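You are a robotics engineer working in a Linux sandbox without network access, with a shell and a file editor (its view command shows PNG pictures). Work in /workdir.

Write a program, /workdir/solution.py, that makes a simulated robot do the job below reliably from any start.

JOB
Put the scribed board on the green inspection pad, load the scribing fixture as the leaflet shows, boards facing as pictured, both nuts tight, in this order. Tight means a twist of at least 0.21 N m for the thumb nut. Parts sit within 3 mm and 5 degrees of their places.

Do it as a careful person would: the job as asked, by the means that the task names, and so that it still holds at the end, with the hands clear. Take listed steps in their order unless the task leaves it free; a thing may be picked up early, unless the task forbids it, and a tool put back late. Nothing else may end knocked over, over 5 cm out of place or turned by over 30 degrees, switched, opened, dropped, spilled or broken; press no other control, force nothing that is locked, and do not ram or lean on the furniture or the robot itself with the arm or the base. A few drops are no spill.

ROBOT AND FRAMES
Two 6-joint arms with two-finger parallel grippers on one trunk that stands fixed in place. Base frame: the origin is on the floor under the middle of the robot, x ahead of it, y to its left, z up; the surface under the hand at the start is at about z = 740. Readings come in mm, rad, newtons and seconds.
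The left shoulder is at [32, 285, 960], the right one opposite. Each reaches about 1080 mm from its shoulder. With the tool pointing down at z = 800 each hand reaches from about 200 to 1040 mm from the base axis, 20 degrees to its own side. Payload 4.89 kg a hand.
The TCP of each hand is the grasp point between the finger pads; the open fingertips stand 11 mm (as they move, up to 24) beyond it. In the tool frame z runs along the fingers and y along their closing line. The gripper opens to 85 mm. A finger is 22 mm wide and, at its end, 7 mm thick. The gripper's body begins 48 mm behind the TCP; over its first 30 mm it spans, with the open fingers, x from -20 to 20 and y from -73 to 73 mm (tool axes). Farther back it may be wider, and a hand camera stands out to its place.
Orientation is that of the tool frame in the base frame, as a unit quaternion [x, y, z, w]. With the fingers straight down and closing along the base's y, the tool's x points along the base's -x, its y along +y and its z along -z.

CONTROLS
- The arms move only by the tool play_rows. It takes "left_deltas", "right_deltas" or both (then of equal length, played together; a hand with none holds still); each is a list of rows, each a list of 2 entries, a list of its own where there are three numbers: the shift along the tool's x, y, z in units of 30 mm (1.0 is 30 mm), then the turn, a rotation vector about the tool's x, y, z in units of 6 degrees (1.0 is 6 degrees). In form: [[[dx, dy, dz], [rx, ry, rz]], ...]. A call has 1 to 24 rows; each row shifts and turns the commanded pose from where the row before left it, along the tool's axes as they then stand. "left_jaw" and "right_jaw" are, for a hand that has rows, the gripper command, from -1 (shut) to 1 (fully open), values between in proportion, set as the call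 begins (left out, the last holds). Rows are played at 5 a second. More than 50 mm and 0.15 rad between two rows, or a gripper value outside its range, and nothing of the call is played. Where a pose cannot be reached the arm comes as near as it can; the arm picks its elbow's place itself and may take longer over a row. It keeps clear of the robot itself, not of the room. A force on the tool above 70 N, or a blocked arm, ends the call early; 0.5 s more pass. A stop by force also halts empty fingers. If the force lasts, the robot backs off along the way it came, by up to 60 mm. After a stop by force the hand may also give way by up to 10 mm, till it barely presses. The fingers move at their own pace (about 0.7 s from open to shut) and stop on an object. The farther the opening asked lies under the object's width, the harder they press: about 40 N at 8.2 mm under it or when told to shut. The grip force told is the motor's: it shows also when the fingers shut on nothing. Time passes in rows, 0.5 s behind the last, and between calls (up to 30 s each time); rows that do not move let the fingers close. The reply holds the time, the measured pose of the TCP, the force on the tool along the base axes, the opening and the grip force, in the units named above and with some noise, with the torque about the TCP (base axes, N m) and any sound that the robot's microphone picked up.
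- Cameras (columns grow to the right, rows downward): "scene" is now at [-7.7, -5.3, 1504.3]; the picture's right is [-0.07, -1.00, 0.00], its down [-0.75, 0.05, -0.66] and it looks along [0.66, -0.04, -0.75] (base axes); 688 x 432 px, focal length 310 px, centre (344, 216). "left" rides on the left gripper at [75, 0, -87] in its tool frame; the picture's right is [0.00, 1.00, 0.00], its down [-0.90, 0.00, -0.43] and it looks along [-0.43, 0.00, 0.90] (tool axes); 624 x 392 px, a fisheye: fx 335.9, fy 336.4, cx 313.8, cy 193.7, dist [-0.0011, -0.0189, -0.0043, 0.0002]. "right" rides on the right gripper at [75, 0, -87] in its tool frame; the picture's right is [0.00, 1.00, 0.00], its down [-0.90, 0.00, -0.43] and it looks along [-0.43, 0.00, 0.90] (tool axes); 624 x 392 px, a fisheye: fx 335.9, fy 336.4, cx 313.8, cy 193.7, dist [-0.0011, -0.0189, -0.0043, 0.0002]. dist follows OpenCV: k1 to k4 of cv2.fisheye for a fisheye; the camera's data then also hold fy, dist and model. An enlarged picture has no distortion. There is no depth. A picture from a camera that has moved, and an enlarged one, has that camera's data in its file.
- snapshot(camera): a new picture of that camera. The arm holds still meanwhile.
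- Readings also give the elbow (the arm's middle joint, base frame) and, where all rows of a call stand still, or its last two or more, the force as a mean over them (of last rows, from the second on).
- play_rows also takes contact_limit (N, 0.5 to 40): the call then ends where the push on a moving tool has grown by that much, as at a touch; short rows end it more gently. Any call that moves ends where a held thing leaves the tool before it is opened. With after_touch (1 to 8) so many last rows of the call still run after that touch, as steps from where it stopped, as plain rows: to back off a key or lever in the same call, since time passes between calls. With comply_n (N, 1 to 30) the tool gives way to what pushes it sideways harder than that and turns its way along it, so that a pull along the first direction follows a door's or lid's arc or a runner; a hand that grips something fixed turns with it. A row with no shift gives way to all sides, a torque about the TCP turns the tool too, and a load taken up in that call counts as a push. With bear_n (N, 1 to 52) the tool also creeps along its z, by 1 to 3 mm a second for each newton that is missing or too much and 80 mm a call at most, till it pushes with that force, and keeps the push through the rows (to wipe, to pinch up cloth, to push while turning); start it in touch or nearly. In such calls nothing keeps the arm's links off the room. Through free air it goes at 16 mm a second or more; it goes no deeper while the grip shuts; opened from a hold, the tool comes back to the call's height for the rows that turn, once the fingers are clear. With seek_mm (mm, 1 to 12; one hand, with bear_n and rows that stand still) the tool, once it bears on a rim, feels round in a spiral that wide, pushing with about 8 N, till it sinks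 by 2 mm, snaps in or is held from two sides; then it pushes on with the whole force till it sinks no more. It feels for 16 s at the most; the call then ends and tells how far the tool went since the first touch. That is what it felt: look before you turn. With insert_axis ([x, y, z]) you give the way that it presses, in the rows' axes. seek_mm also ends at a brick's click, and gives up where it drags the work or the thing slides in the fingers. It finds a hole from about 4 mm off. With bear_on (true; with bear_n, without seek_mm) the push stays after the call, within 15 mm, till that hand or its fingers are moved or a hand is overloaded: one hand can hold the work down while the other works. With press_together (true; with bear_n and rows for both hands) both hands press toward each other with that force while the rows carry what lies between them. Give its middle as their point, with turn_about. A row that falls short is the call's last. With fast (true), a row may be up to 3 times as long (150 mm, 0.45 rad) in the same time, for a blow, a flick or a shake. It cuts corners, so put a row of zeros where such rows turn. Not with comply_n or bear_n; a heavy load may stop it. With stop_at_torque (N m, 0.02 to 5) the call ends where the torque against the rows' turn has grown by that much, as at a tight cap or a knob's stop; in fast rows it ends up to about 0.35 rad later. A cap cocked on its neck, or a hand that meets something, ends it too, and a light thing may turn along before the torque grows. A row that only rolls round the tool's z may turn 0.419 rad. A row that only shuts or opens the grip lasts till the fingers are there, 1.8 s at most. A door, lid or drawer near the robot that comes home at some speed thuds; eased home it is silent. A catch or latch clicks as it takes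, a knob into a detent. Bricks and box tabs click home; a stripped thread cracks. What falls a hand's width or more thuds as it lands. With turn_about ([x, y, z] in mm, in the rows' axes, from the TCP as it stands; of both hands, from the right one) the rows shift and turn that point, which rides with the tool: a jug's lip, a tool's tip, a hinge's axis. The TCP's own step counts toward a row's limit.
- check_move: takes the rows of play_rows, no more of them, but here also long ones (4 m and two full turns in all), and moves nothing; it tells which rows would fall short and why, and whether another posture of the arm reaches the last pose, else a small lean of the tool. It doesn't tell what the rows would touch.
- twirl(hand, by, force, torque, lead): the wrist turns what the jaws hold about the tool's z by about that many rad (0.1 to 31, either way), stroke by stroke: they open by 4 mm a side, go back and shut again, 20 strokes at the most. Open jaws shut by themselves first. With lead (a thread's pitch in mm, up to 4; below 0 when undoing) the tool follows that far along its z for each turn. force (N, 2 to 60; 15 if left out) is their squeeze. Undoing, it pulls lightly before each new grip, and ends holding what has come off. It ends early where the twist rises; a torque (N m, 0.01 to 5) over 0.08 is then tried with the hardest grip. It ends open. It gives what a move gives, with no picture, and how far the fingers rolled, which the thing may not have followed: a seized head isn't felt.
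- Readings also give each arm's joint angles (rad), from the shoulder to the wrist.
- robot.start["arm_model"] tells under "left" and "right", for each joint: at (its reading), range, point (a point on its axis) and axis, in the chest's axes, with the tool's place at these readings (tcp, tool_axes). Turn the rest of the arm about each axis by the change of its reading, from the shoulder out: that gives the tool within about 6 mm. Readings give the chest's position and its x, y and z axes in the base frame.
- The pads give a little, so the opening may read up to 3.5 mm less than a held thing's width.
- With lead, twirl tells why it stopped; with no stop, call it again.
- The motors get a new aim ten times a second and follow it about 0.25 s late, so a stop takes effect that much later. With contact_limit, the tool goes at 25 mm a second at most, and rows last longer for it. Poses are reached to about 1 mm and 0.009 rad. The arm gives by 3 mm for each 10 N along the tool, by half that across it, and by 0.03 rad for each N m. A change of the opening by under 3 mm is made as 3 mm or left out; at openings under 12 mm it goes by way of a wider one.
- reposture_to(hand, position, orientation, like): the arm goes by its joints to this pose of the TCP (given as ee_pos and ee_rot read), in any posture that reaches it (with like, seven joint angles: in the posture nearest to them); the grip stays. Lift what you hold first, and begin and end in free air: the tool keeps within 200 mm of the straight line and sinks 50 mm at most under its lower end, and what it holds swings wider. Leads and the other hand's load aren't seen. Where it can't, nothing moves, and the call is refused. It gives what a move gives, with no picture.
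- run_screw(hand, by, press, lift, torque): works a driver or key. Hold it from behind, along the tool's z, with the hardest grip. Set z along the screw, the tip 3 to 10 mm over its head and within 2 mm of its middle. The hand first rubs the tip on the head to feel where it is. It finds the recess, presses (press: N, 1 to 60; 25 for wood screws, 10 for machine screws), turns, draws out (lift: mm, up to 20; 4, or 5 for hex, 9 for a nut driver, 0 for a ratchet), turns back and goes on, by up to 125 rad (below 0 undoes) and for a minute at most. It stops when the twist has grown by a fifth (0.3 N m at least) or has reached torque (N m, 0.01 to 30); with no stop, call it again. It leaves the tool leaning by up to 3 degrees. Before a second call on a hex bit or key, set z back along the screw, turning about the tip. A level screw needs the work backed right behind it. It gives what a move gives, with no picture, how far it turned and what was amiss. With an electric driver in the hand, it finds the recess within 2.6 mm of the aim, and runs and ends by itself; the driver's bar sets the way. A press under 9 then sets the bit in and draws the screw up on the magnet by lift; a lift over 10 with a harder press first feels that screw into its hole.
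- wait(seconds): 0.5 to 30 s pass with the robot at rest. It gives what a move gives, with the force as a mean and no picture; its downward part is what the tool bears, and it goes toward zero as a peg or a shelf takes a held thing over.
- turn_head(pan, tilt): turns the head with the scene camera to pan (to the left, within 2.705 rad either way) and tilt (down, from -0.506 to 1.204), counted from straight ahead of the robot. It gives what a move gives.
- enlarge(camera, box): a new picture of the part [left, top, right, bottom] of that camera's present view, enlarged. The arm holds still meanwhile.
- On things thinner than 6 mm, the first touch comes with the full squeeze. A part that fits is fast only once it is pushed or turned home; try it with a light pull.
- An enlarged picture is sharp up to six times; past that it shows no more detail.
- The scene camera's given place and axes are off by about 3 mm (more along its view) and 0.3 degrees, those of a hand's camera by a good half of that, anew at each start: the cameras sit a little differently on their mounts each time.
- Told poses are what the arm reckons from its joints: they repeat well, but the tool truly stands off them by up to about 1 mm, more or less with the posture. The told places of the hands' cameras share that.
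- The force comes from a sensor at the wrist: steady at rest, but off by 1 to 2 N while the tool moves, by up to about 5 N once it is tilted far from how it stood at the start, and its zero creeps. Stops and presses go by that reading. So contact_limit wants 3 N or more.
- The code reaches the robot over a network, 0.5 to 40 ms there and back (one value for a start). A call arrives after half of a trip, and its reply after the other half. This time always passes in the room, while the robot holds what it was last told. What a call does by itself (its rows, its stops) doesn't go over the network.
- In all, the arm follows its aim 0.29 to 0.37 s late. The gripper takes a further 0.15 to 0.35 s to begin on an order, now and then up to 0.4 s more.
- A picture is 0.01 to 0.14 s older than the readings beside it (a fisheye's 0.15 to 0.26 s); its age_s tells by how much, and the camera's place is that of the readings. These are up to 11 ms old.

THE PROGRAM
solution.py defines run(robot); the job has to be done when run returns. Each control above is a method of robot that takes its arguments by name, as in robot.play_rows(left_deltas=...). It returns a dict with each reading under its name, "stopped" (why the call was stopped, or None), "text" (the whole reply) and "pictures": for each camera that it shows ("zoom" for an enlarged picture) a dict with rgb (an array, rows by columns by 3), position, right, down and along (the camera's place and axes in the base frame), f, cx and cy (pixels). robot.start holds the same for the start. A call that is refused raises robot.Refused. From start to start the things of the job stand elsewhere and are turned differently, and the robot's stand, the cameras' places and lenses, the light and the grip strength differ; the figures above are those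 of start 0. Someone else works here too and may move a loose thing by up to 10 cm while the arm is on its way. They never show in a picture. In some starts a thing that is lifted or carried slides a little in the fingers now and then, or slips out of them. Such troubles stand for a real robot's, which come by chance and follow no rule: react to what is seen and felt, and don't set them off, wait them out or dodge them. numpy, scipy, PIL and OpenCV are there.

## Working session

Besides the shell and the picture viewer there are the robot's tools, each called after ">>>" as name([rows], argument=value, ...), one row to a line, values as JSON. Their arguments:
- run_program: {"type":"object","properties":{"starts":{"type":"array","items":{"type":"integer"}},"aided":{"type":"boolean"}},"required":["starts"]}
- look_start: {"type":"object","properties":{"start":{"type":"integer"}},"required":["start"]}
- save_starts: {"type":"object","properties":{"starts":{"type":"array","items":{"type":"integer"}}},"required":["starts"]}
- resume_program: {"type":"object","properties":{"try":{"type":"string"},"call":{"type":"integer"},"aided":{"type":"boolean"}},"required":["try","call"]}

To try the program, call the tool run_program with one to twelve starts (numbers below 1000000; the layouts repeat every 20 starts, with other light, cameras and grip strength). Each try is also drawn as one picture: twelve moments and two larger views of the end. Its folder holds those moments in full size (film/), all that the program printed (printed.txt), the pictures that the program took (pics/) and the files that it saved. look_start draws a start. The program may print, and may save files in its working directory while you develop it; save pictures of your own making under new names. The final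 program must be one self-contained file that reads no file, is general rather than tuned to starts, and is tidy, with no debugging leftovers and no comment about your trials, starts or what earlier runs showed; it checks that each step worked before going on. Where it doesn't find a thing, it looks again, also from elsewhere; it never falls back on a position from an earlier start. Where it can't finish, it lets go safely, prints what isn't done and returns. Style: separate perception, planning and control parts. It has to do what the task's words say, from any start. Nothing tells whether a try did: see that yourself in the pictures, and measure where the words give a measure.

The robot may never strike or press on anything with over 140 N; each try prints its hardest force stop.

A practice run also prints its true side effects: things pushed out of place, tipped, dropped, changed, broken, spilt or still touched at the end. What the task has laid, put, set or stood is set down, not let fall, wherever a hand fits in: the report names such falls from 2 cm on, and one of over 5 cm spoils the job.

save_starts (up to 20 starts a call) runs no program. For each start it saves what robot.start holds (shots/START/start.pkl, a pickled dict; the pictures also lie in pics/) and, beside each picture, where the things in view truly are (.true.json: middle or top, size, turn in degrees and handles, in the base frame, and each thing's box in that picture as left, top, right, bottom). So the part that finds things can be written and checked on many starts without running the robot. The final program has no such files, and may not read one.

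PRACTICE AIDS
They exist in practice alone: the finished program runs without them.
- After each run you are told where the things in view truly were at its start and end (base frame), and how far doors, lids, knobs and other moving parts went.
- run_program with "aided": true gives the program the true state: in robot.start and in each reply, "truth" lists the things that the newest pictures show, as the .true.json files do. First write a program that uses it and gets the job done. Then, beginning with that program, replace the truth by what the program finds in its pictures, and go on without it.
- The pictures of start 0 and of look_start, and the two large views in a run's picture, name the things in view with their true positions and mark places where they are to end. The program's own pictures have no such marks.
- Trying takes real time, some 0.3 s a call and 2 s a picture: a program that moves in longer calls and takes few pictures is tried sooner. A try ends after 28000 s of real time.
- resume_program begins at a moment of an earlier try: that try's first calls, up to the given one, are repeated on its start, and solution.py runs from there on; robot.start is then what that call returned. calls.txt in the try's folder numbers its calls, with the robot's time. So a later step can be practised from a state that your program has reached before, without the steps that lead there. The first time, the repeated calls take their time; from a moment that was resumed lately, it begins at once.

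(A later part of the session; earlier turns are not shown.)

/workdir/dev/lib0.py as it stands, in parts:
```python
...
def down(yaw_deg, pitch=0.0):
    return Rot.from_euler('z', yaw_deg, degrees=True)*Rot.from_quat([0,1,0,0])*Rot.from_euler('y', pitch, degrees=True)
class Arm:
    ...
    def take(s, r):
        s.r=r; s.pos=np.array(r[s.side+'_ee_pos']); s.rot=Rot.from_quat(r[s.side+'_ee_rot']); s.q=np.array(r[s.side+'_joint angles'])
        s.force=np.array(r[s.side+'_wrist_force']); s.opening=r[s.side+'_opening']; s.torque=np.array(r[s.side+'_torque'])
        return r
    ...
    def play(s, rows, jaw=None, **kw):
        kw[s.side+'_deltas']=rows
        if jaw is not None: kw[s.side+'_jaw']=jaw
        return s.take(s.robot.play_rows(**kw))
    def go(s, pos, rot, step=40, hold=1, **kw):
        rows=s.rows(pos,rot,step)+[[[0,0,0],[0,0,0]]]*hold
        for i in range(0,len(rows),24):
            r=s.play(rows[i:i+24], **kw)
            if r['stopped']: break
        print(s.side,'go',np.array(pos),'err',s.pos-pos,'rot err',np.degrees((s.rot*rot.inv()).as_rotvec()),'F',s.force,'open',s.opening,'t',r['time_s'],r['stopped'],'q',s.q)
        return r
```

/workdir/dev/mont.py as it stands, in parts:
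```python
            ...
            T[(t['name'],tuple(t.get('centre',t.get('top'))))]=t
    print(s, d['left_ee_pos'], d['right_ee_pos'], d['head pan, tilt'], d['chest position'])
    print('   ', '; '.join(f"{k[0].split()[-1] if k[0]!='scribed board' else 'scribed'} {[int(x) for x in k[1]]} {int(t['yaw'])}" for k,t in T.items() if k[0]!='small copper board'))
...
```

View /workdir/out/a.png

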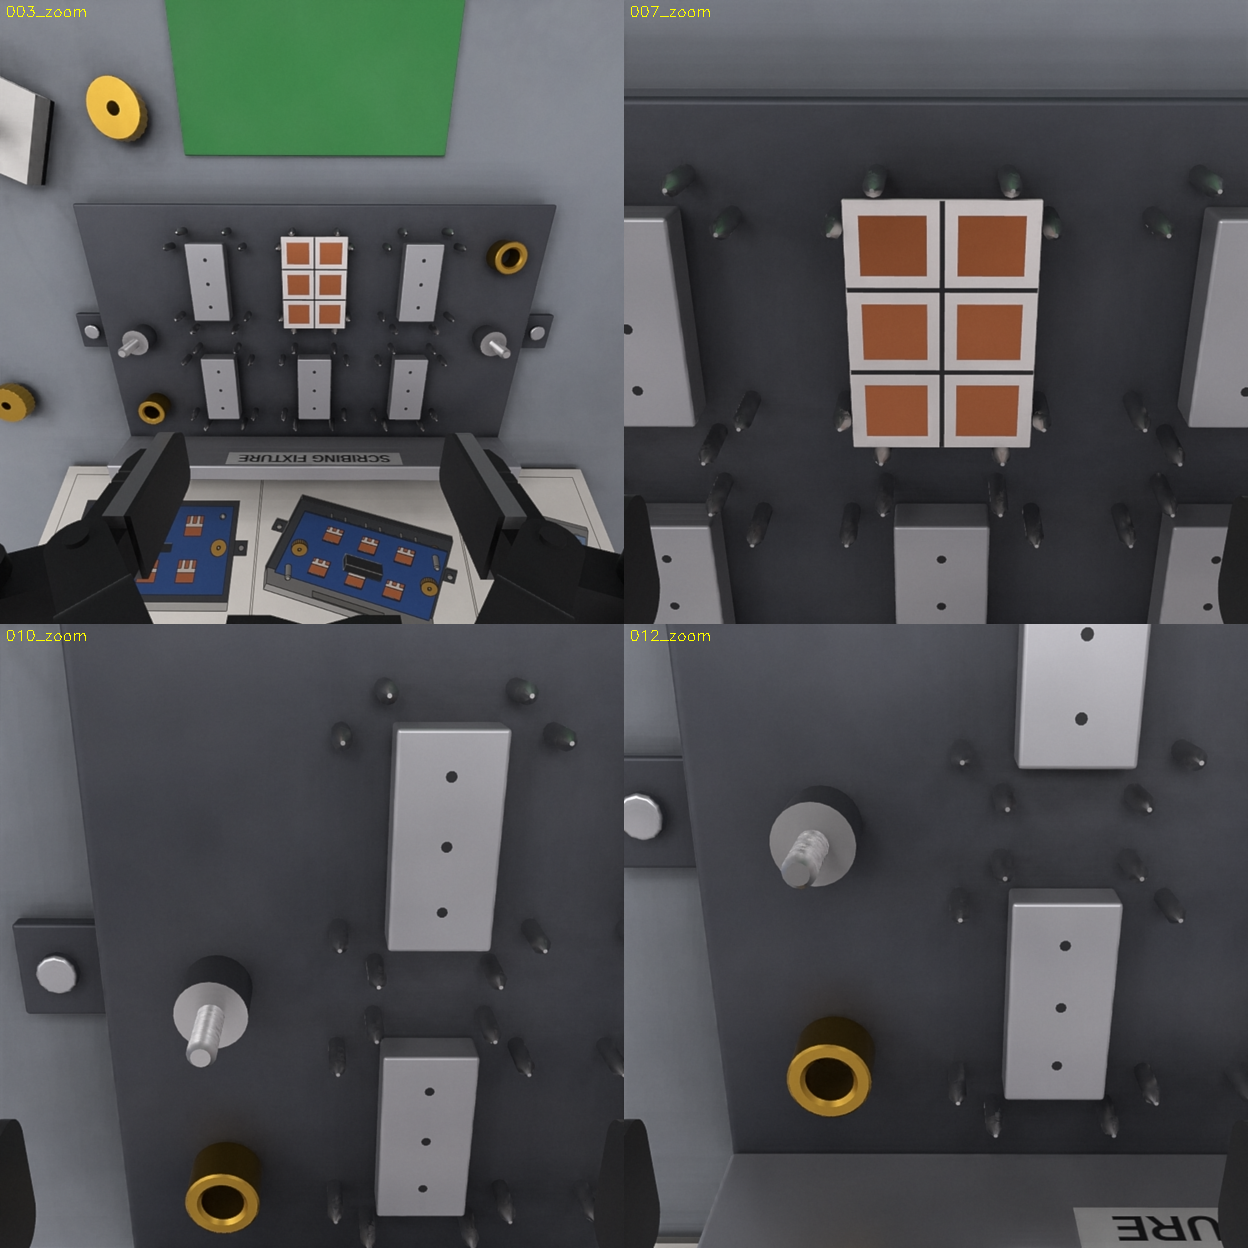

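View /workdir/out/b.png

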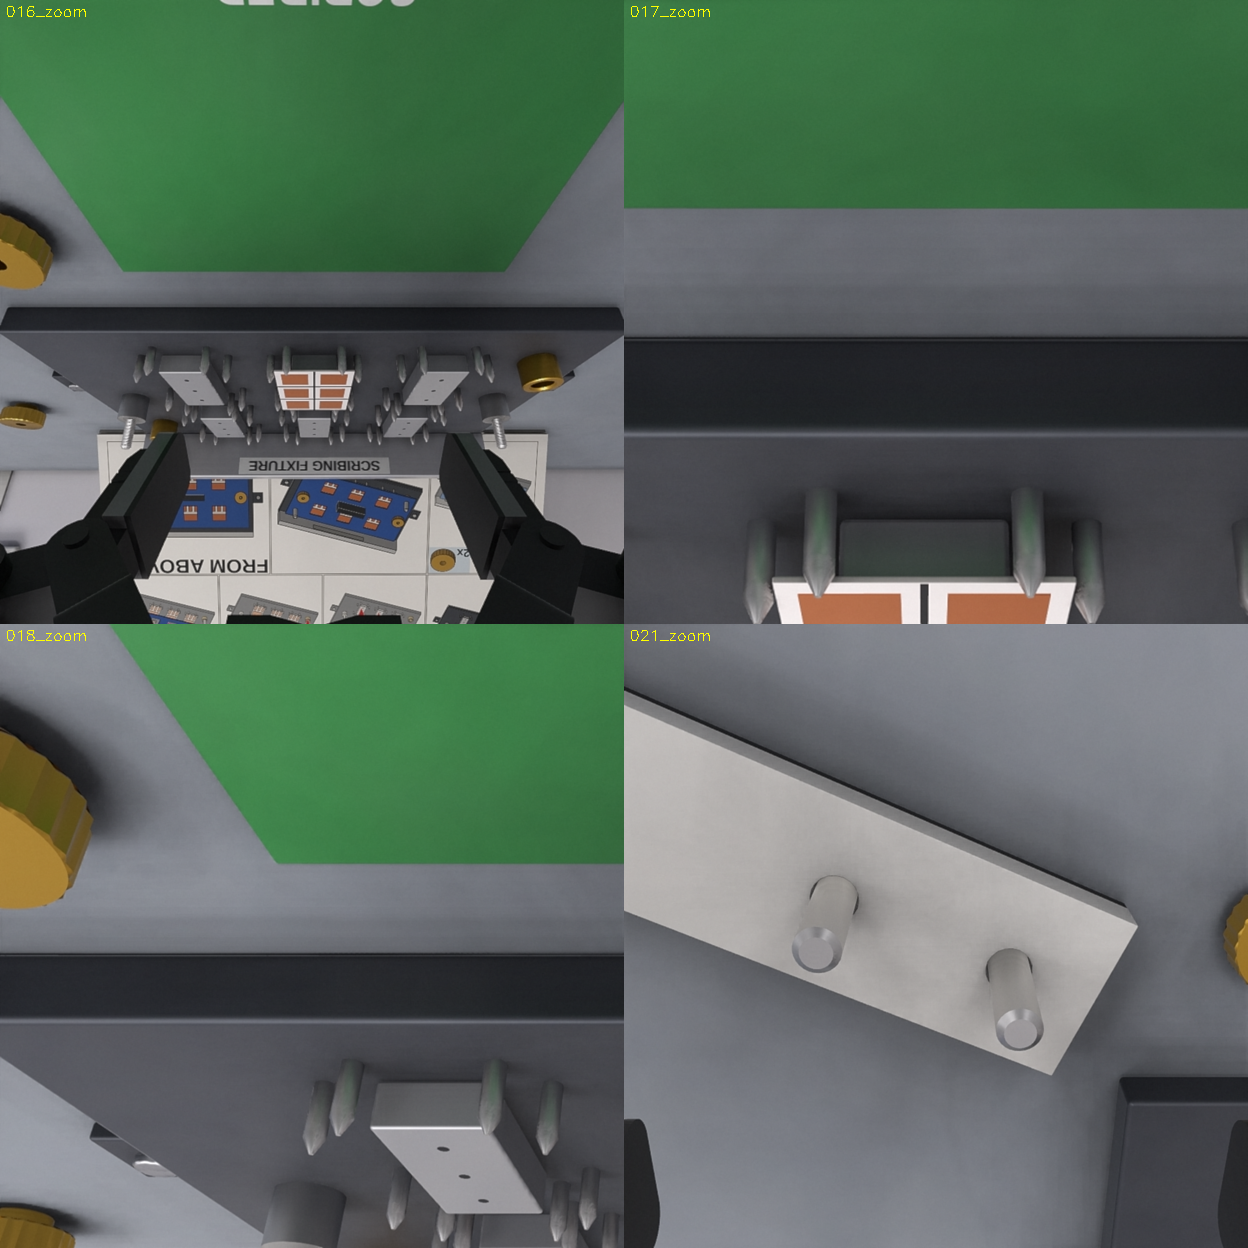

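View /workdir/out/c.png

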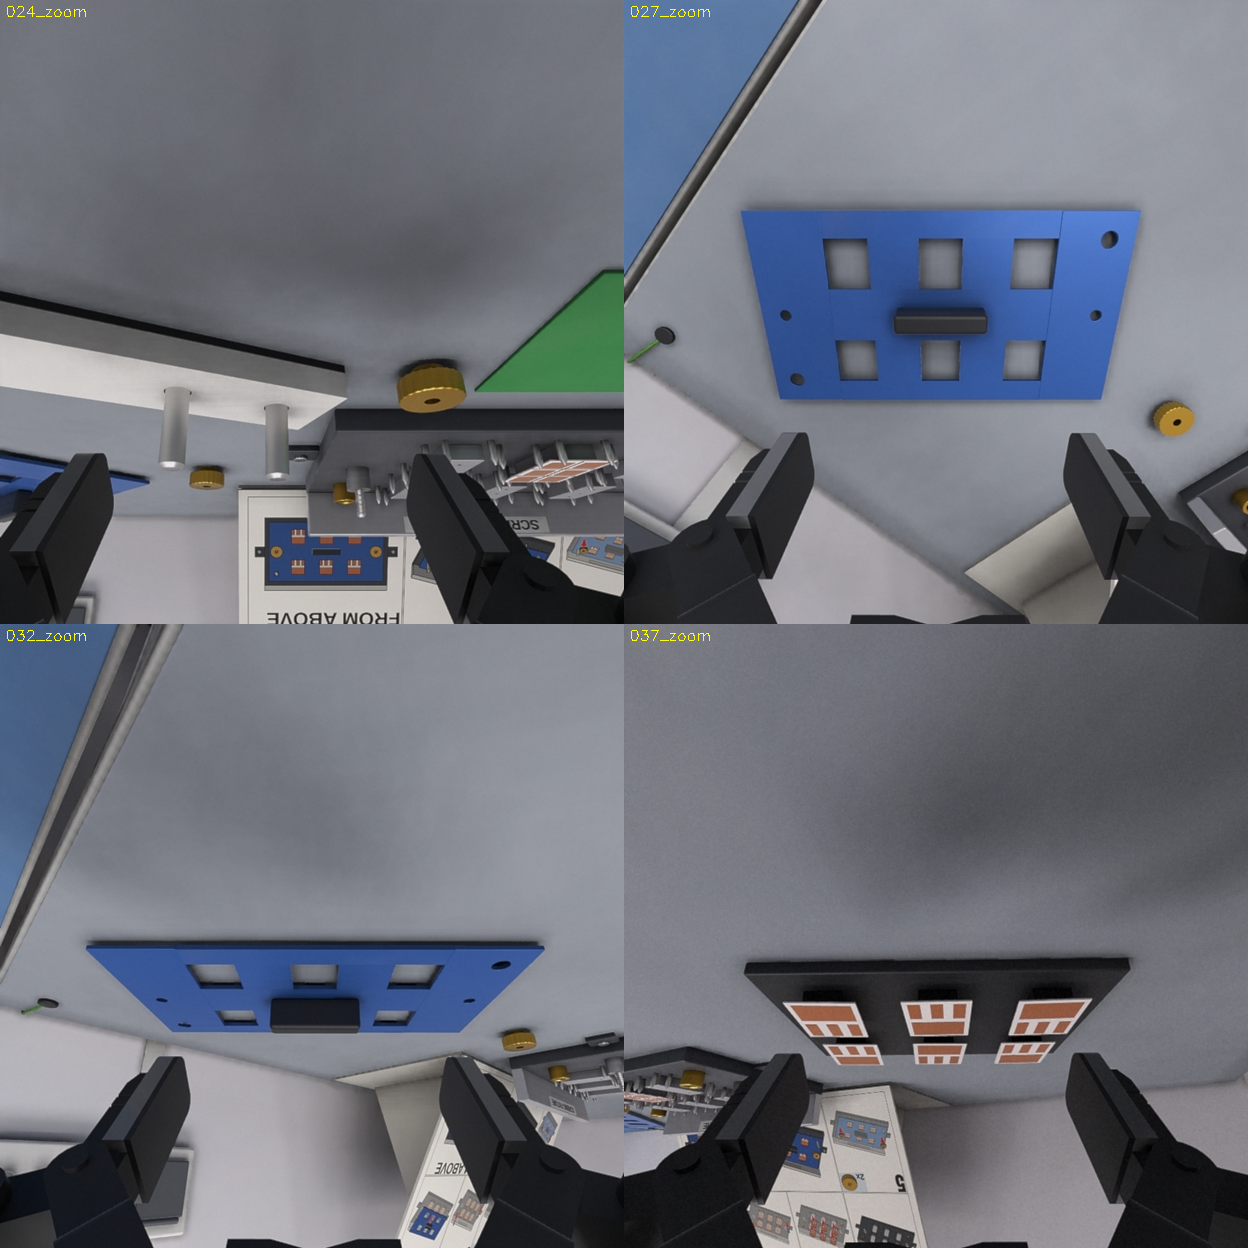

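```bash
cd /workdir; cat > dev/util.py <<'EOF'
import numpy as np, cv2, json, pickle
from scipy.spatial.transform import Rotation as Rot
np.set_printoptions(precision=2, suppress=True, linewidth=200)
def load(path):
    p=json.load(open(path+'.json')); p={k:(np.array(v) if isinstance(v,list) else v) for k,v in p.items()}
    p['rgb']=cv2.imread(path+'.png')[...,::-1].copy(); return p
def proj(p,X):
    d=np.asarray(X,float)-p['position']; x=d@p['right']; y=d@p['down']; z=d@p['along']
    if p.get('model')=='fisheye':
        r=np.hypot(x,y); th=np.arctan2(r,z); k=p['dist']; td=th*(1+k[0]*th**2+k[1]*th**4+k[2]*th**6+k[3]*th**8)/np.maximum(r,1e-9)
        return np.stack([p['cx']+p['f']*x*td,p['cy']+p['fy']*y*td],-1)
    return np.stack([p['cx']+p['f']*x/z,p['cy']+p['f']*y/z],-1)
def ray(p,uv):
    uv=np.asarray(uv,float); return p['along']+((uv[...,0]-p['cx'])/p['f'])[...,None]*p['right']+((uv[...,1]-p['cy'])/p['f'])[...,None]*p['down']
def hit(p,uv,z):
    r=ray(p,uv); return p['position']+r*((z-p['position'][2])/r[...,2])[...,None]
def tri(obs):
    A=np.zeros((3,3)); b=np.zeros(3)
    for p,uv in obs:
        r=ray(p,uv); r/=np.linalg.norm(r); M=np.eye(3)-np.outer(r,r); A+=M; b+=M@p['position']
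    return np.linalg.solve(A,b)
def ortho(p,c,z,half,res=0.25,yaw=0,grid=10):
    a=np.arange(-half[0],half[0],res); b=np.arange(-half[1],half[1],res)
    A,B=np.meshgrid(-a,-b,indexing='ij'); cs,sn=np.cos(np.radians(yaw)),np.sin(np.radians(yaw))
    X=np.stack([c[0]+A*cs-B*sn,c[1]+A*sn+B*cs,A*0+z],-1); uv=proj(p,X).astype(np.float32)
    im=cv2.remap(p['rgb'],uv[...,0],uv[...,1],cv2.INTER_CUBIC)
    if grid:
        o=im.copy()
        for g in range(-int(half[0]//grid)*grid,int(half[0])+1,grid):
            r=int(round((half[0]-g)/res)); cv2.line(o,(0,r),(im.shape[1],r),(0,255,255),1); cv2.putText(im,str(g),(2,r-2),0,0.35,(255,255,0),1)
        for g in range(-int(half[1]//grid)*grid,int(half[1])+1,grid):
            r=int(round((half[1]-g)/res)); cv2.line(o,(r,0),(r,im.shape[0]),(0,255,255),1); cv2.putText(im,str(g),(r+2,10),0,0.35,(255,255,0),1)
        im=cv2.addWeighted(im,0.8,o,0.2,0)
    return im
def save(n,im): cv2.imwrite(n,np.ascontiguousarray(im[...,::-1]))
EOF
cat > /tmp/a.py <<'EOF'
import sys; sys.path.insert(0,'dev')
from util import *
P='runs/003_start0/pics/'
p=load(P+'003_zoom'); save('out/a.png',ortho(p,(665,-20),764,(110,170),0.25))
p=load(P+'027_zoom'); save('out/b.png',ortho(p,(794,-439),744,(85,145),0.25,45))
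a=load(P+'010_zoom'); b=load(P+'012_zoom'); c=load(P+'003_zoom'); s=load(P+'016_zoom'); s2=load(P+'018_zoom'); s3=load(P+'017_zoom')
print('stud top',tri([(a,(201,1057-624)),(b,(797-624,875-624)),(c,(122,353)),(s,(127,445))]))
print('stud shoulder',tri([(a,(211,1016-624)),(b,(813-624,843-624)),(c,(133,343))]))
print('bush top',tri([(a,(222,1200-624)),(b,(829-624,1080-624)),(c,(151,411))]))
print('dot',tri([(a,(451,776-624)),(c,(205,260)),(s2,(443,1149-624))]))
print('dot',tri([(a,(446,847-624)),(c,(208,284)),(s2,(464,1176-624)),(b,(1087-624,634-624))]))
print('dot',tri([(a,(442,912-624)),(c,(211,307)),(s2,(483,1201-624)),(b,(1081-624,718-624))]))
print('tip',tri([(a,(389,695-624)),(s2,(341,1134-624))]))
print('tip',tri([(a,(342,741-624)),(s2,(312,1153-624))]))
print('tip',tri([(a,(531,695-624)),(s2,(490,1133-624))]))
print('tip',tri([(a,(571,741-624)),(s2,(547,1153-624))]))
print('base corner',tri([(c,(74,204)),(s,(0,331))]), hit(c,(74,204),754),hit(c,(556,206),754),hit(c,(131,436),754),hit(c,(498,436),754))
print('fence top',tri([(c,(315,466)),(s,(315,476))]),tri([(c,(315,480)),(s,(315,478))]))
EOF
python3 /tmp/a.py
```

```text
stud top [ 666.75 -132.22  784.25]
stud shoulder [ 665.05 -131.78  770.56]
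bush top [ 717.08 -132.39  766.11]
dot [616.5  -83.22 764.1 ]
dot [630.62 -83.46 763.7 ]
dot [644.39 -83.41 763.84]
tip [601.42 -95.98 767.93]
tip [ 609.41 -104.4   768.06]
tip [601.46 -70.23 767.68]
tip [609.45 -62.02 767.97]
base corner [ 587.23 -156.75  753.52] [ 587.21 -156.48  754.  ] [588.28 118.13 754.  ] [ 745.64 -157.72  754.  ] [745.65 118.04 754.  ]
fence top [744.96 -19.28 789.6 ] [757.23 -19.28 789.15]
```

View /workdir/out/a.png

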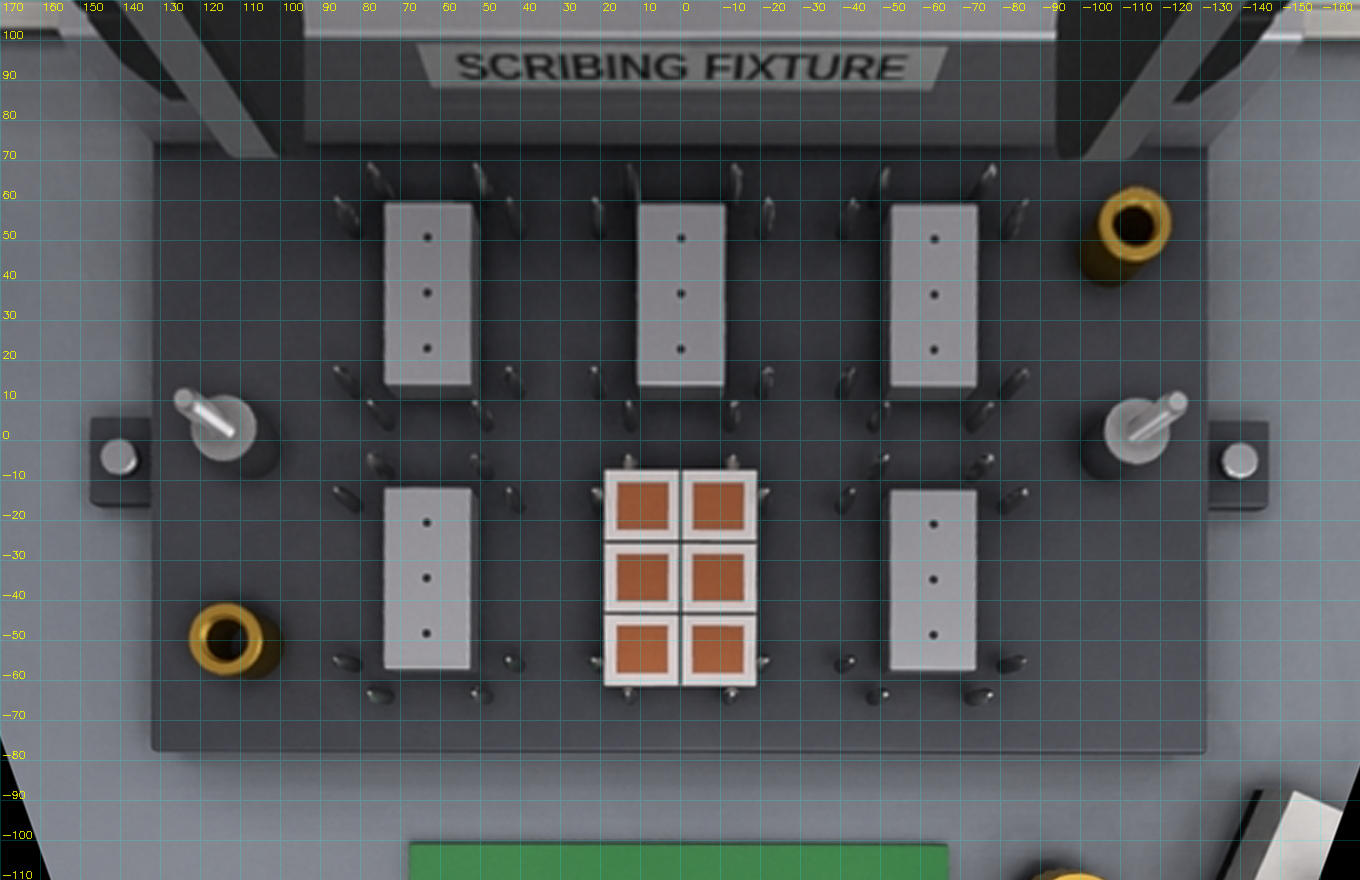

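View /workdir/out/b.png

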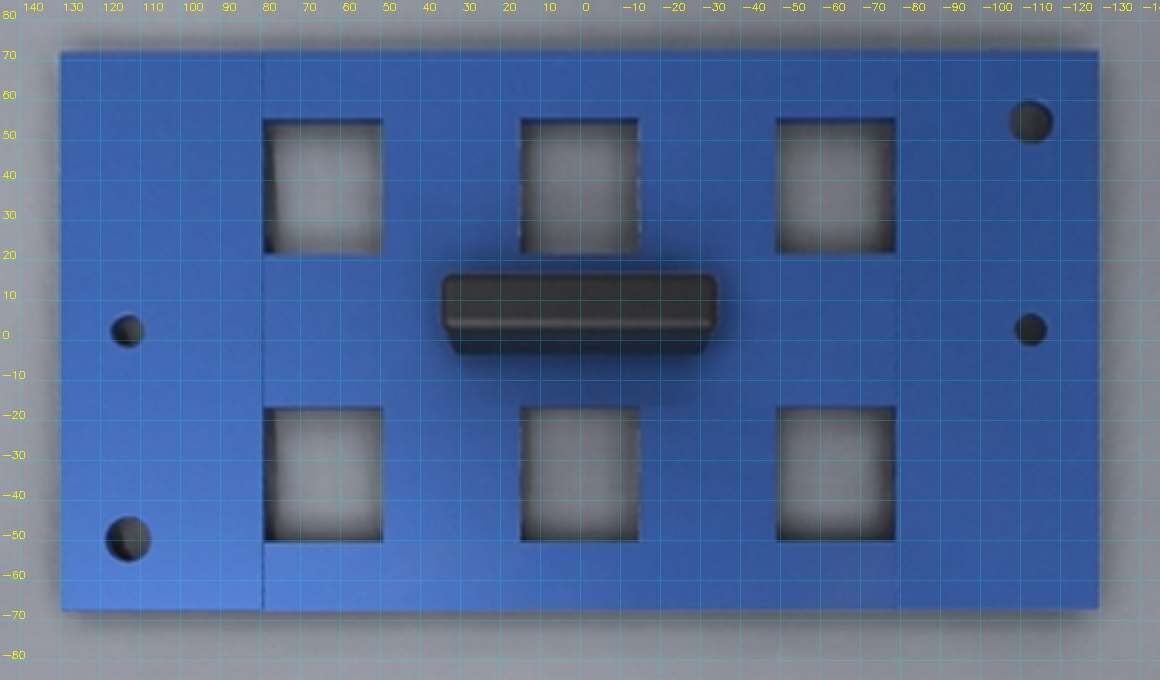

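```bash
cd /workdir; cat > dev/e2.py <<'EOF'
def run(robot):
    L=Arm(robot,'left'); R=Arm(robot,'right')
    shots=[]
    def shot(a, box, name):
        r=robot.enlarge(camera=a.side, box=box); p=r['pictures']['zoom']
        shots.append((name,a.side,a.pos,a.rot.as_quat(),p,a.opening,a.q))
    Z=[[0,0,0],[0,0,0]]
    T=np.array([660,-20,850.])
    R.go(T,down(0),hold=0)
    for i in range(3):
        R.play([Z]); print('zero',R.pos-T,R.rot.as_quat()*100,R.r['time_s'])
    R.take(robot.wait(seconds=2)); print('wait',R.pos-T)
    for i in range(4): R.go(T,down(0),hold=0)
    for i in range(8):
        R.play([[[0.3/30,0,0],[0,0,0]]]); print('x-.3',R.pos-T)
    for i in range(8):
        R.play([[[-0.3/30,0,0],[0,0,0]]]); print('x+.3',R.pos-T)
    for i in range(8):
        R.play([[[0,0.3/30,0],[0,0,0]]]); print('y+.3',R.pos-T)
    for i in range(8):
        R.play([[[0,-0.3/30,0],[0,0,0]]]); print('y-.3',R.pos-T)
    for i in range(8):
        R.play([[[0,0,3/30],[0,0,0]]]); print('z-3',R.pos-T,np.degrees((R.rot*down(0).inv()).as_rotvec()))
    for i in range(6):
        R.play([[[0,0,0],[0,0,0.1/6]]]); print('rz',R.pos-T,np.degrees((R.rot*down(0).inv()).as_rotvec()))
    for yaw in (0,60,120,180,90,0,-60,-120):
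        R.go([665,-20,900],down(yaw))
        R.take(robot.wait(seconds=0.5))
        shot(R,[150,30,474,290],'cal')
    R.go([665,-20,900],down(0))
    for p in ([620,-20,900],[680,-80,860],[680,40,860],[660,-20,830],[660,-20,980]):
        R.go(p,down(0)); R.take(robot.wait(seconds=0.5))
        shot(R,[150,30,474,290],'cal')
    R.go([560,-20,900],down(0))
    for j in (1,0.5,0.1,-0.3,-0.7,-1):
        R.play([Z]*3,jaw=j); R.take(robot.wait(seconds=0.5)); print(j,R.opening,R.r['right_grasp_force'],R.r['time_s'])
        shot(R,[150,130,474,392],'fing')
    pickle.dump(shots,open('shots.pkl','wb'))
EOF
cat dev/lib0.py dev/e2.py > solution.py
```

```text
(no output)
```

>>> run_program(starts=[0])

```text
start 0: the program ran to its end; ended at 114 s after 114 calls; force stops 0; side effects: none; picture: runs/004_start0/film.png
truly, at the start (base frame, mm): scribed board middle [629.0, -20.0, 765.0], turned -90.0 degrees; green inspection pad top [515.0, -20.0, 742.0], turned 90.0 degrees; small copper board middle [677.0, 386.0, 759.0], turned -113.0 degrees; small copper board middle [650.0, 328.0, 759.0], turned 63.0 degrees; small copper board middle [623.0, 270.0, 759.0], turned -118.0 degrees; small copper board middle [611.0, 416.0, 759.0], turned 68.0 degrees; small copper board middle [585.0, 358.0, 759.0], turned -114.0 degrees; small copper board middle [558.0, 300.0, 759.0], turned 62.0 degrees; window mask middle [794.0, -439.0, 755.0], turned -45.0 degrees; locating pin middle [546.0, -193.0, 766.0], turned 66.0 degrees; locating pin middle [528.0, -234.0, 766.0], turned 66.0 degrees; thumb nut middle [719.0, -244.0, 747.0], turned -32.0 degrees; thumb nut middle [540.0, -125.0, 747.0], turned 10.0 degrees; pin holder middle [517.0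, -259.0, 748.0], turned -114.0 degrees; feed plate middle [617.0, 343.0, 749.0], turned -115.0 degrees; leaflet middle [879.0, -12.0, 873.0], turned -90.0 degrees
truly, at the end (base frame, mm): scribed board middle [629.0, -20.0, 765.0], turned -90.0 degrees; green inspection pad top [515.0, -20.0, 742.0], turned 90.0 degrees; small copper board middle [677.0, 386.0, 759.0], turned -113.0 degrees; small copper board middle [650.0, 328.0, 759.0], turned 63.0 degrees; small copper board middle [623.0, 270.0, 759.0], turned -118.0 degrees; small copper board middle [611.0, 416.0, 759.0], turned 68.0 degrees; small copper board middle [585.0, 358.0, 759.0], turned -114.0 degrees; small copper board middle [558.0, 300.0, 759.0], turned 62.0 degrees; window mask middle [794.0, -439.0, 755.0], turned -45.0 degrees; locating pin middle [546.0, -193.0, 766.0], turned 66.0 degrees; locating pin middle [528.0, -234.0, 766.0], turned 66.0 degrees; thumb nut middle [719.0, -244.0, 747.0], turned -32.0 degrees; thumb nut middle [540.0, -125.0, 747.0], turned 10.0 degrees; pin holder middle [517.0, -259.0, 748.0], turned -114.0 degrees; leaflet middle [879.0, -12.0, 873.0], turned -90.0 degrees; feed plate middle [617.0, 343.0, 749.0], turned -115.0 degrees
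  0.   -0.46]
rz [ -0.1   0.2 -23.9] [ 0.    0.   -0.46]
rz [ -0.1   0.2 -23.9] [ 0.    0.   -0.46]
right go [665 -20 900] err [-0.3 -0.4  0.3] rot err [ 0.11 -0.11  0.  ] F [ 0.1 -0.3 -0.3] open 85.1 t 50.2 None q [0.4  0.64 0.   1.35 1.99 1.57 0.4 ]
right go [665 -20 900] err [-0.2 -0.4  0.1] rot err [ 0.1   0.06 -0.25] F [ 0.3 -0.8 -0.3] open 85.1 t 54.0 None q [ 0.4   0.64  0.    1.35  1.99  1.57 -0.65]
right go [665 -20 900] err [ 0.8 -0.5 -0.1] rot err [ 0.02  0.26 -0.1 ] F [-0.4 -1.2  0.1] open 85.1 t 57.7 None q [ 0.4   0.64  0.    1.34  1.98  1.57 -1.7 ]
right go [665 -20 900] err [-0.5 -0.7 -0.1] rot err [ 0.11 -0.    0.23] F [ 0.6 -0.5  0.1] open 85.1 t 61.4 None q [ 0.4   0.64  0.    1.35  1.99  1.57 -2.75]
right go [665 -20 900] err [0.1 0.8 0. ] rot err [-0.41 -0.24  0.32] F [ 0.2 -0.6 -0.3] open 85.1 t 66.1 None q [ 0.4   0.64  0.    1.34  1.98  1.58 -1.17]
right go [665 -20 900] err [-0.1 -0.3  0.3] rot err [ 0.11 -0.11 -0.34] F [ 0.6 -0.2 -0.4] open 85.1 t 70.8 None q [0.4  0.64 0.   1.35 1.99 1.57 0.4 ]
right go [665 -20 900] err [-0.1 -0.4  0.3] rot err [-0.06 -0.1   0.1 ] F [ 0.5 -0.8 -0.4] open 85.1 t 74.6 None q [0.4  0.64 0.   1.35 1.99 1.57 1.45]
right go [665 -20 900] err [-0.1 -0.5  0.4] rot err [-0.06  0.1  -0.1 ] F [ 0.2 -0.5  0.2] open 85.1 t 78.3 None q [0.4  0.64 0.   1.34 1.98 1.57 2.49]
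right go [665 -20 900] err [ 0.  -0.6  0.2] rot err [0.11 0.   0.  ] F [0.5 0.1 0.1] open 85.1 t 83.8 None q [0.4  0.64 0.   1.35 1.99 1.57 0.4 ]
right go [620 -20 900] err [0.2 0.2 0.1] rot err [ 0.11  0.   -0.11] F [0.4 0.  0. ] open 85.1 t 85.0 None q [0.42 0.56 0.   1.48 2.04 1.57 0.43]
right go [680 -80 860] err [-0.8 -0.1 -0.3] rot err [ 0.11  0.11 -0.11] F [-0.2  0.1 -0.4] open 85.1 t 87.6 None q [0.31 0.64 0.   1.46 2.1  1.57 0.31]
right go [680  40 860] err [-0.3  0.  -0.4] rot err [-0.23  0.11  0.23] F [ 0.5 -0.7  0.2] open 85.1 t 90.1 None q [0.46 0.79 0.   1.19 1.98 1.57 0.46]
right go [660 -20 830] err [0.  0.6 0.4] rot err [-0.11  0.11 -0.23] F [ 0.3 -0.3  0.1] open 85.1 t 92.4 None q [0.4  0.71 0.   1.42 2.13 1.57 0.41]
right go [660 -20 980] err [-0.1 -0.6 -0.5] rot err [-0.11 -0.11  0.34] F [ 0.4 -0.8  0.1] open 85.1 t 95.1 None q [0.4  0.57 0.   1.25 1.82 1.57 0.4 ]
right go [560 -20 900] err [0.5 0.4 0.2] rot err [ 0.34 -0.11 -0.23] F [-0.1 -0.5 -0.1] open 85.1 t 97.8 None q [0.46 0.46 0.   1.65 2.11 1.56 0.46]
1 85.1 0.1 100.1
0.5 64.0 0.0 102.8
0.1 47.4 0.1 105.5
-0.3 30.1 0.0 108.5
-0.7 13.1 0.1 111.2
-1 0.0 30.9 113.9
```

```bash
cd /workdir; cat runs/004_start0/printed.txt | cut -c1-130
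```

```text
right go [660. -20. 850.] err [-0.3  0.4 -0.3] rot err [-0.11  0.11  0.  ] F [-0.1 -0.2  0.1] open 85.1 t 2.3 None q [0.4  0.69 0.
zero [-0.2  0.5 -0.4] [  0. 100.   0.   0.] 3.1
zero [-0.2  0.5 -0.4] [  0. 100.   0.   0.] 3.9
zero [-0.2  0.5 -0.4] [  0. 100.   0.   0.] 4.8
wait [-0.2  0.5 -0.4]
right go [660. -20. 850.] err [ 0.1 -0.9 -0.3] rot err [0. 0. 0.] F [ 0.   0.  -0.1] open 85.1 t 8.1 None q [0.4  0.69 0.   1.41 2
right go [660. -20. 850.] err [ 0.   0.3 -0.5] rot err [0. 0. 0.] F [-0.3 -0.2  0. ] open 85.1 t 9.0 None q [0.4  0.69 0.   1.41 2
right go [660. -20. 850.] err [0.1 0.2 0.7] rot err [0. 0. 0.] F [ 0.2 -0.5 -0.4] open 85.1 t 9.8 None q [0.4  0.69 0.   1.41 2.09
right go [660. -20. 850.] err [-0.3  0.1 -0.3] rot err [0. 0. 0.] F [-0.1 -0.2 -0.5] open 85.1 t 10.6 None q [0.4  0.69 0.   1.41 
x-.3 [-0.2  0.1 -0.3]
x-.3 [-0.2  0.1 -0.3]
x-.3 [-0.9  0.3 -0.4]
x-.3 [-0.9  0.2 -0.5]
x-.3 [-0.9  0.2 -0.5]
x-.3 [-2.1  0.3  0. ]
x-.3 [-2.1  0.3 -0.1]
x-.3 [-2.1  0.3 -0.1]
x+.3 [-2.1  0.3 -0.1]
x+.3 [-2.1  0.3 -0.1]
x+.3 [-2.1  0.3 -0.1]
x+.3 [-0.9  0.2 -0.2]
x+.3 [-0.9  0.2 -0.1]
x+.3 [-0.9  0.2 -0.1]
x+.3 [-0.2  0.1 -0.5]
x+.3 [-0.2  0.2 -0.4]
y+.3 [-0.2  0.2 -0.4]
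y+.3 [-0.2  0.2 -0.4]
y+.3 [0.1 1.2 0. ]
y+.3 [0.2 1.1 0. ]
y+.3 [0.2 1.1 0. ]
y+.3 [0.2 1.1 0. ]
y+.3 [ 0.2  2.2 -0.2]
y+.3 [ 0.2  2.1 -0.2]
y-.3 [ 0.2  2.1 -0.2]
y-.3 [ 0.2  2.2 -0.2]
y-.3 [ 0.2  1.2 -0.4]
y-.3 [ 0.2  1.2 -0.4]
y-.3 [ 0.2  1.2 -0.4]
y-.3 [ 0.2  1.3 -0.4]
y-.3 [ 0.2  0.1 -0.4]
y-.3 [ 0.2  0.2 -0.4]
z-3 [-0.3  0.1 -2.4] [0. 0. 0.]
z-3 [ 0.2  0.1 -5.3] [0. 0. 0.]
z-3 [ 0.2  0.3 -8.5] [0. 0. 0.]
z-3 [  0.1   0.1 -11.6] [0. 0. 0.]
z-3 [  0.3   0.2 -14.2] [0. 0. 0.]
z-3 [  0.    0.5 -17.5] [0. 0. 0.]
z-3 [ -0.1   0.1 -20.9] [0. 0. 0.]
z-3 [ -0.1   0.2 -24.1] [0. 0. 0.]
rz [ -0.1   0.2 -23.9] [0. 0. 0.]
rz [ -0.1   0.2 -23.9] [0. 0. 0.]
rz [ -0.1   0.2 -23.9] [0. 0. 0.]
rz [ -0.1   0.2 -23.9] [ 0.    0.   -0.46]
rz [ -0.1   0.2 -23.9] [ 0.    0.   -0.46]
rz [ -0.1   0.2 -23.9] [ 0.    0.   -0.46]
right go [665 -20 900] err [-0.3 -0.4  0.3] rot err [ 0.11 -0.11  0.  ] F [ 0.1 -0.3 -0.3] open 85.1 t 50.2 None q [0.4  0.64 0.  
right go [665 -20 900] err [-0.2 -0.4  0.1] rot err [ 0.1   0.06 -0.25] F [ 0.3 -0.8 -0.3] open 85.1 t 54.0 None q [ 0.4   0.64  0
right go [665 -20 900] err [ 0.8 -0.5 -0.1] rot err [ 0.02  0.26 -0.1 ] F [-0.4 -1.2  0.1] open 85.1 t 57.7 None q [ 0.4   0.64  0
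right go [665 -20 900] err [-0.5 -0.7 -0.1] rot err [ 0.11 -0.    0.23] F [ 0.6 -0.5  0.1] open 85.1 t 61.4 None q [ 0.4   0.64  0
right go [665 -20 900] err [0.1 0.8 0. ] rot err [-0.41 -0.24  0.32] F [ 0.2 -0.6 -0.3] open 85.1 t 66.1 None q [ 0.4   0.64  0.  
right go [665 -20 900] err [-0.1 -0.3  0.3] rot err [ 0.11 -0.11 -0.34] F [ 0.6 -0.2 -0.4] open 85.1 t 70.8 None q [0.4  0.64 0.  
right go [665 -20 900] err [-0.1 -0.4  0.3] rot err [-0.06 -0.1   0.1 ] F [ 0.5 -0.8 -0.4] open 85.1 t 74.6 None q [0.4  0.64 0.  
right go [665 -20 900] err [-0.1 -0.5  0.4] rot err [-0.06  0.1  -0.1 ] F [ 0.2 -0.5  0.2] open 85.1 t 78.3 None q [0.4  0.64 0.  
right go [665 -20 900] err [ 0.  -0.6  0.2] rot err [0.11 0.   0.  ] F [0.5 0.1 0.1] open 85.1 t 83.8 None q [0.4  0.64 0.   1.35 
right go [620 -20 900] err [0.2 0.2 0.1] rot err [ 0.11  0.   -0.11] F [0.4 0.  0. ] open 85.1 t 85.0 None q [0.42 0.56 0.   1.48 
right go [680 -80 860] err [-0.8 -0.1 -0.3] rot err [ 0.11  0.11 -0.11] F [-0.2  0.1 -0.4] open 85.1 t 87.6 None q [0.31 0.64 0.  
right go [680  40 860] err [-0.3  0.  -0.4] rot err [-0.23  0.11  0.23] F [ 0.5 -0.7  0.2] open 85.1 t 90.1 None q [0.46 0.79 0.  
right go [660 -20 830] err [0.  0.6 0.4] rot err [-0.11  0.11 -0.23] F [ 0.3 -0.3  0.1] open 85.1 t 92.4 None q [0.4  0.71 0.   1.
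right go [660 -20 980] err [-0.1 -0.6 -0.5] rot err [-0.11 -0.11  0.34] F [ 0.4 -0.8  0.1] open 85.1 t 95.1 None q [0.4  0.57 0.  
right go [560 -20 900] err [0.5 0.4 0.2] rot err [ 0.34 -0.11 -0.23] F [-0.1 -0.5 -0.1] open 85.1 t 97.8 None q [0.46 0.46 0.   1.
1 85.1 0.1 100.1
0.5 64.0 0.0 102.8
0.1 47.4 0.1 105.5
-0.3 30.1 0.0 108.5
-0.7 13.1 0.1 111.2
-1 0.0 30.9 113.9
```

```bash
cd /workdir; cat > /tmp/a.py <<'EOF'
import sys; sys.path.insert(0,'dev')
from util import *
from scipy.optimize import least_squares
S=pickle.load(open('runs/004_start0/shots.pkl','rb'))
idx=[(i,j,k) for i in (-1,1) for j in (-1,0,1) for k in (-1,0,1) if (i,j)!=(-1,0)]
def model(a=36,b=64,c=14): return np.array([[i*a+k*c,j*b,0] for i,j,k in idx],float)
obs=[]
for name,side,pos,q,p,op,jq in S:
    if name!='cal': continue
    g=p['rgb'].astype(np.float32).mean(2)
    X=model()+[665,-20,764]; uv=proj(p,X); o=[];ii=[]
    for n,(u,v) in enumerate(uv):
        s=p['f']/np.linalg.norm(X[n]-p['position']); r=int(6*s)
        u0,v0=int(u),int(v)
        if min(u0,v0)<r or max(u0,v0)>623-r: continue
        w=g[v0-r:v0+r+1,u0-r:u0+r+1]; med=np.median(w)
        if med<100: continue
        b=cv2.GaussianBlur(w,(0,0),s*0.6); y,x=np.unravel_index(b.argmin(),b.shape)
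        yy,xx=np.mgrid[:2*r+1,:2*r+1]; m=np.clip(med*0.92-w,0,None)*(np.hypot(yy-y,xx-x)<2.2*s)
        o.append([u0-r+(m*xx).sum()/m.sum(),v0-r+(m*yy).sum()/m.sum()]); ii.append(n)
    obs.append((p,np.array(ii),np.array(o),pos,jq))
def corr(p,x):
    A=np.stack([p['right'],p['down'],p['along']],1); q=dict(p); q['position']=p['position']+A@x[:3]
    B=A@Rot.from_rotvec(x[3:6]/57.3).as_matrix(); q['right'],q['down'],q['along']=B.T; return q
def res(x,sel,split=False):
    X=Rot.from_euler('z',x[9],degrees=True).apply(model(x[10],x[11],x[12]))+x[6:9]
    r=[(hit(corr(p,x),o+x[13:15],x[8])-X[ii])[:,:2] for p,ii,o,_,_ in sel]
    return r if split else np.concatenate([np.concatenate(r).ravel(),[(x[8]-764)*10,(x[11]-64)*0.01],x[13:15]*100])
x0=np.array([0,0,0,0,0,0,665,-20,764,0,36,64,14,0,0.])
for sel in (obs,obs[:8]):
    s=least_squares(res,x0,args=(sel,),loss='soft_l1',f_scale=0.2); print(np.round(s.x,3))
    for r,o in zip(res(s.x,obs,True),obs): print(len(r),o[3],o[4][-1],r.mean(0),r.std(0))
p=S[0][4]
A=np.stack([p['right'],p['down'],p['along']],1); R=Rot.from_quat(S[0][3]).as_matrix(); print(np.round(R.T@A,4),R.T@(p['position']-S[0][2]))
ims=[cv2.resize(s[4]['rgb'],(416,416)) for s in S if s[0]=='fing']
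save('out/a.png',np.vstack([np.hstack(ims[:3]),np.hstack(ims[3:])]))
EOF
python3 /tmp/a.py
```

```text
[  0.08  -1.61  -2.6   -0.08   0.1   -0.1  664.33 -19.08 764.     0.01  35.91  63.87  13.96  -0.     0.  ]
15 [664.8 -20.4 900. ] 0.398 [-0.07 -0.19] [0.04 0.08]
15 [664.8 -20.4 900.2] -0.644 [-0.03 -0.25] [0.04 0.05]
15 [665.8 -20.4 900. ] -1.696 [-0.12  0.07] [0.03 0.05]
15 [664.5 -20.7 900. ] -2.745 [0.03 0.1 ] [0.06 0.04]
15 [665.1 -19.1 900. ] -1.175 [0.01 0.04] [0.03 0.06]
15 [664.9 -20.3 900.2] 0.401 [0.23 0.01] [0.04 0.04]
15 [664.9 -20.4 900.4] 1.443 [-0.08  0.12] [0.02 0.01]
15 [664.9 -20.5 900.5] 2.494 [0.69 0.01] [2.33 0.74]
15 [620.3 -19.8 900. ] 0.426 [0.11 0.03] [0.06 0.05]
9 [679.2 -79.9 859.8] 0.312 [0.04 0.04] [0.05 0.05]
9 [679.7  39.8 859.6] 0.459 [0.06 0.25] [0.03 0.04]
14 [659.9 -19.2 830.3] 0.407 [-0.74  0.27] [3.25 2.67]
15 [660.  -20.6 979.3] 0.396 [-0.09  0.02] [0.02 0.02]
[  1.67 -14.92 115.68   0.02  -0.88   1.88 664.34 -19.23 764.    -2.2   17.99  31.96   7.     0.     0.  ]
15 [664.8 -20.4 900. ] 0.398 [-0.14 -0.06] [0.06 0.06]
15 [664.8 -20.4 900.2] -0.644 [-0.21 -0.08] [0.03 0.03]
15 [665.8 -20.4 900. ] -1.696 [-0.05  0.  ] [0.02 0.04]
15 [664.5 -20.7 900. ] -2.745 [0.03 0.11] [0.01 0.03]
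15 [665.1 -19.1 900. ] -1.175 [0.27 0.03] [0.02 0.02]
15 [664.9 -20.3 900.2] 0.401 [0.18 0.11] [0.03 0.01]
15 [664.9 -20.4 900.4] 1.443 [-0.02  0.05] [0.02 0.05]
15 [664.9 -20.5 900.5] 2.494 [ 0.3  -0.28] [1.18 0.32]
15 [620.3 -19.8 900. ] 0.426 [-22.38  -0.47] [0.02 0.06]
9 [679.2 -79.9 859.8] 0.312 [ -0.06 -30.77] [4.   3.23]
9 [679.7  39.8 859.6] 0.459 [-1.84 32.73] [3.85 3.35]
14 [659.9 -19.2 830.3] 0.407 [-22.27   0.43] [ 8.75 12.05]
15 [660.  -20.6 979.3] 0.396 [ 8.8  -0.69] [4.79 7.43]
[[ 0.   -0.9  -0.43]
 [ 1.   -0.    0.  ]
 [-0.   -0.43  0.9 ]] [ 75.32   0.7  -87.65]
```

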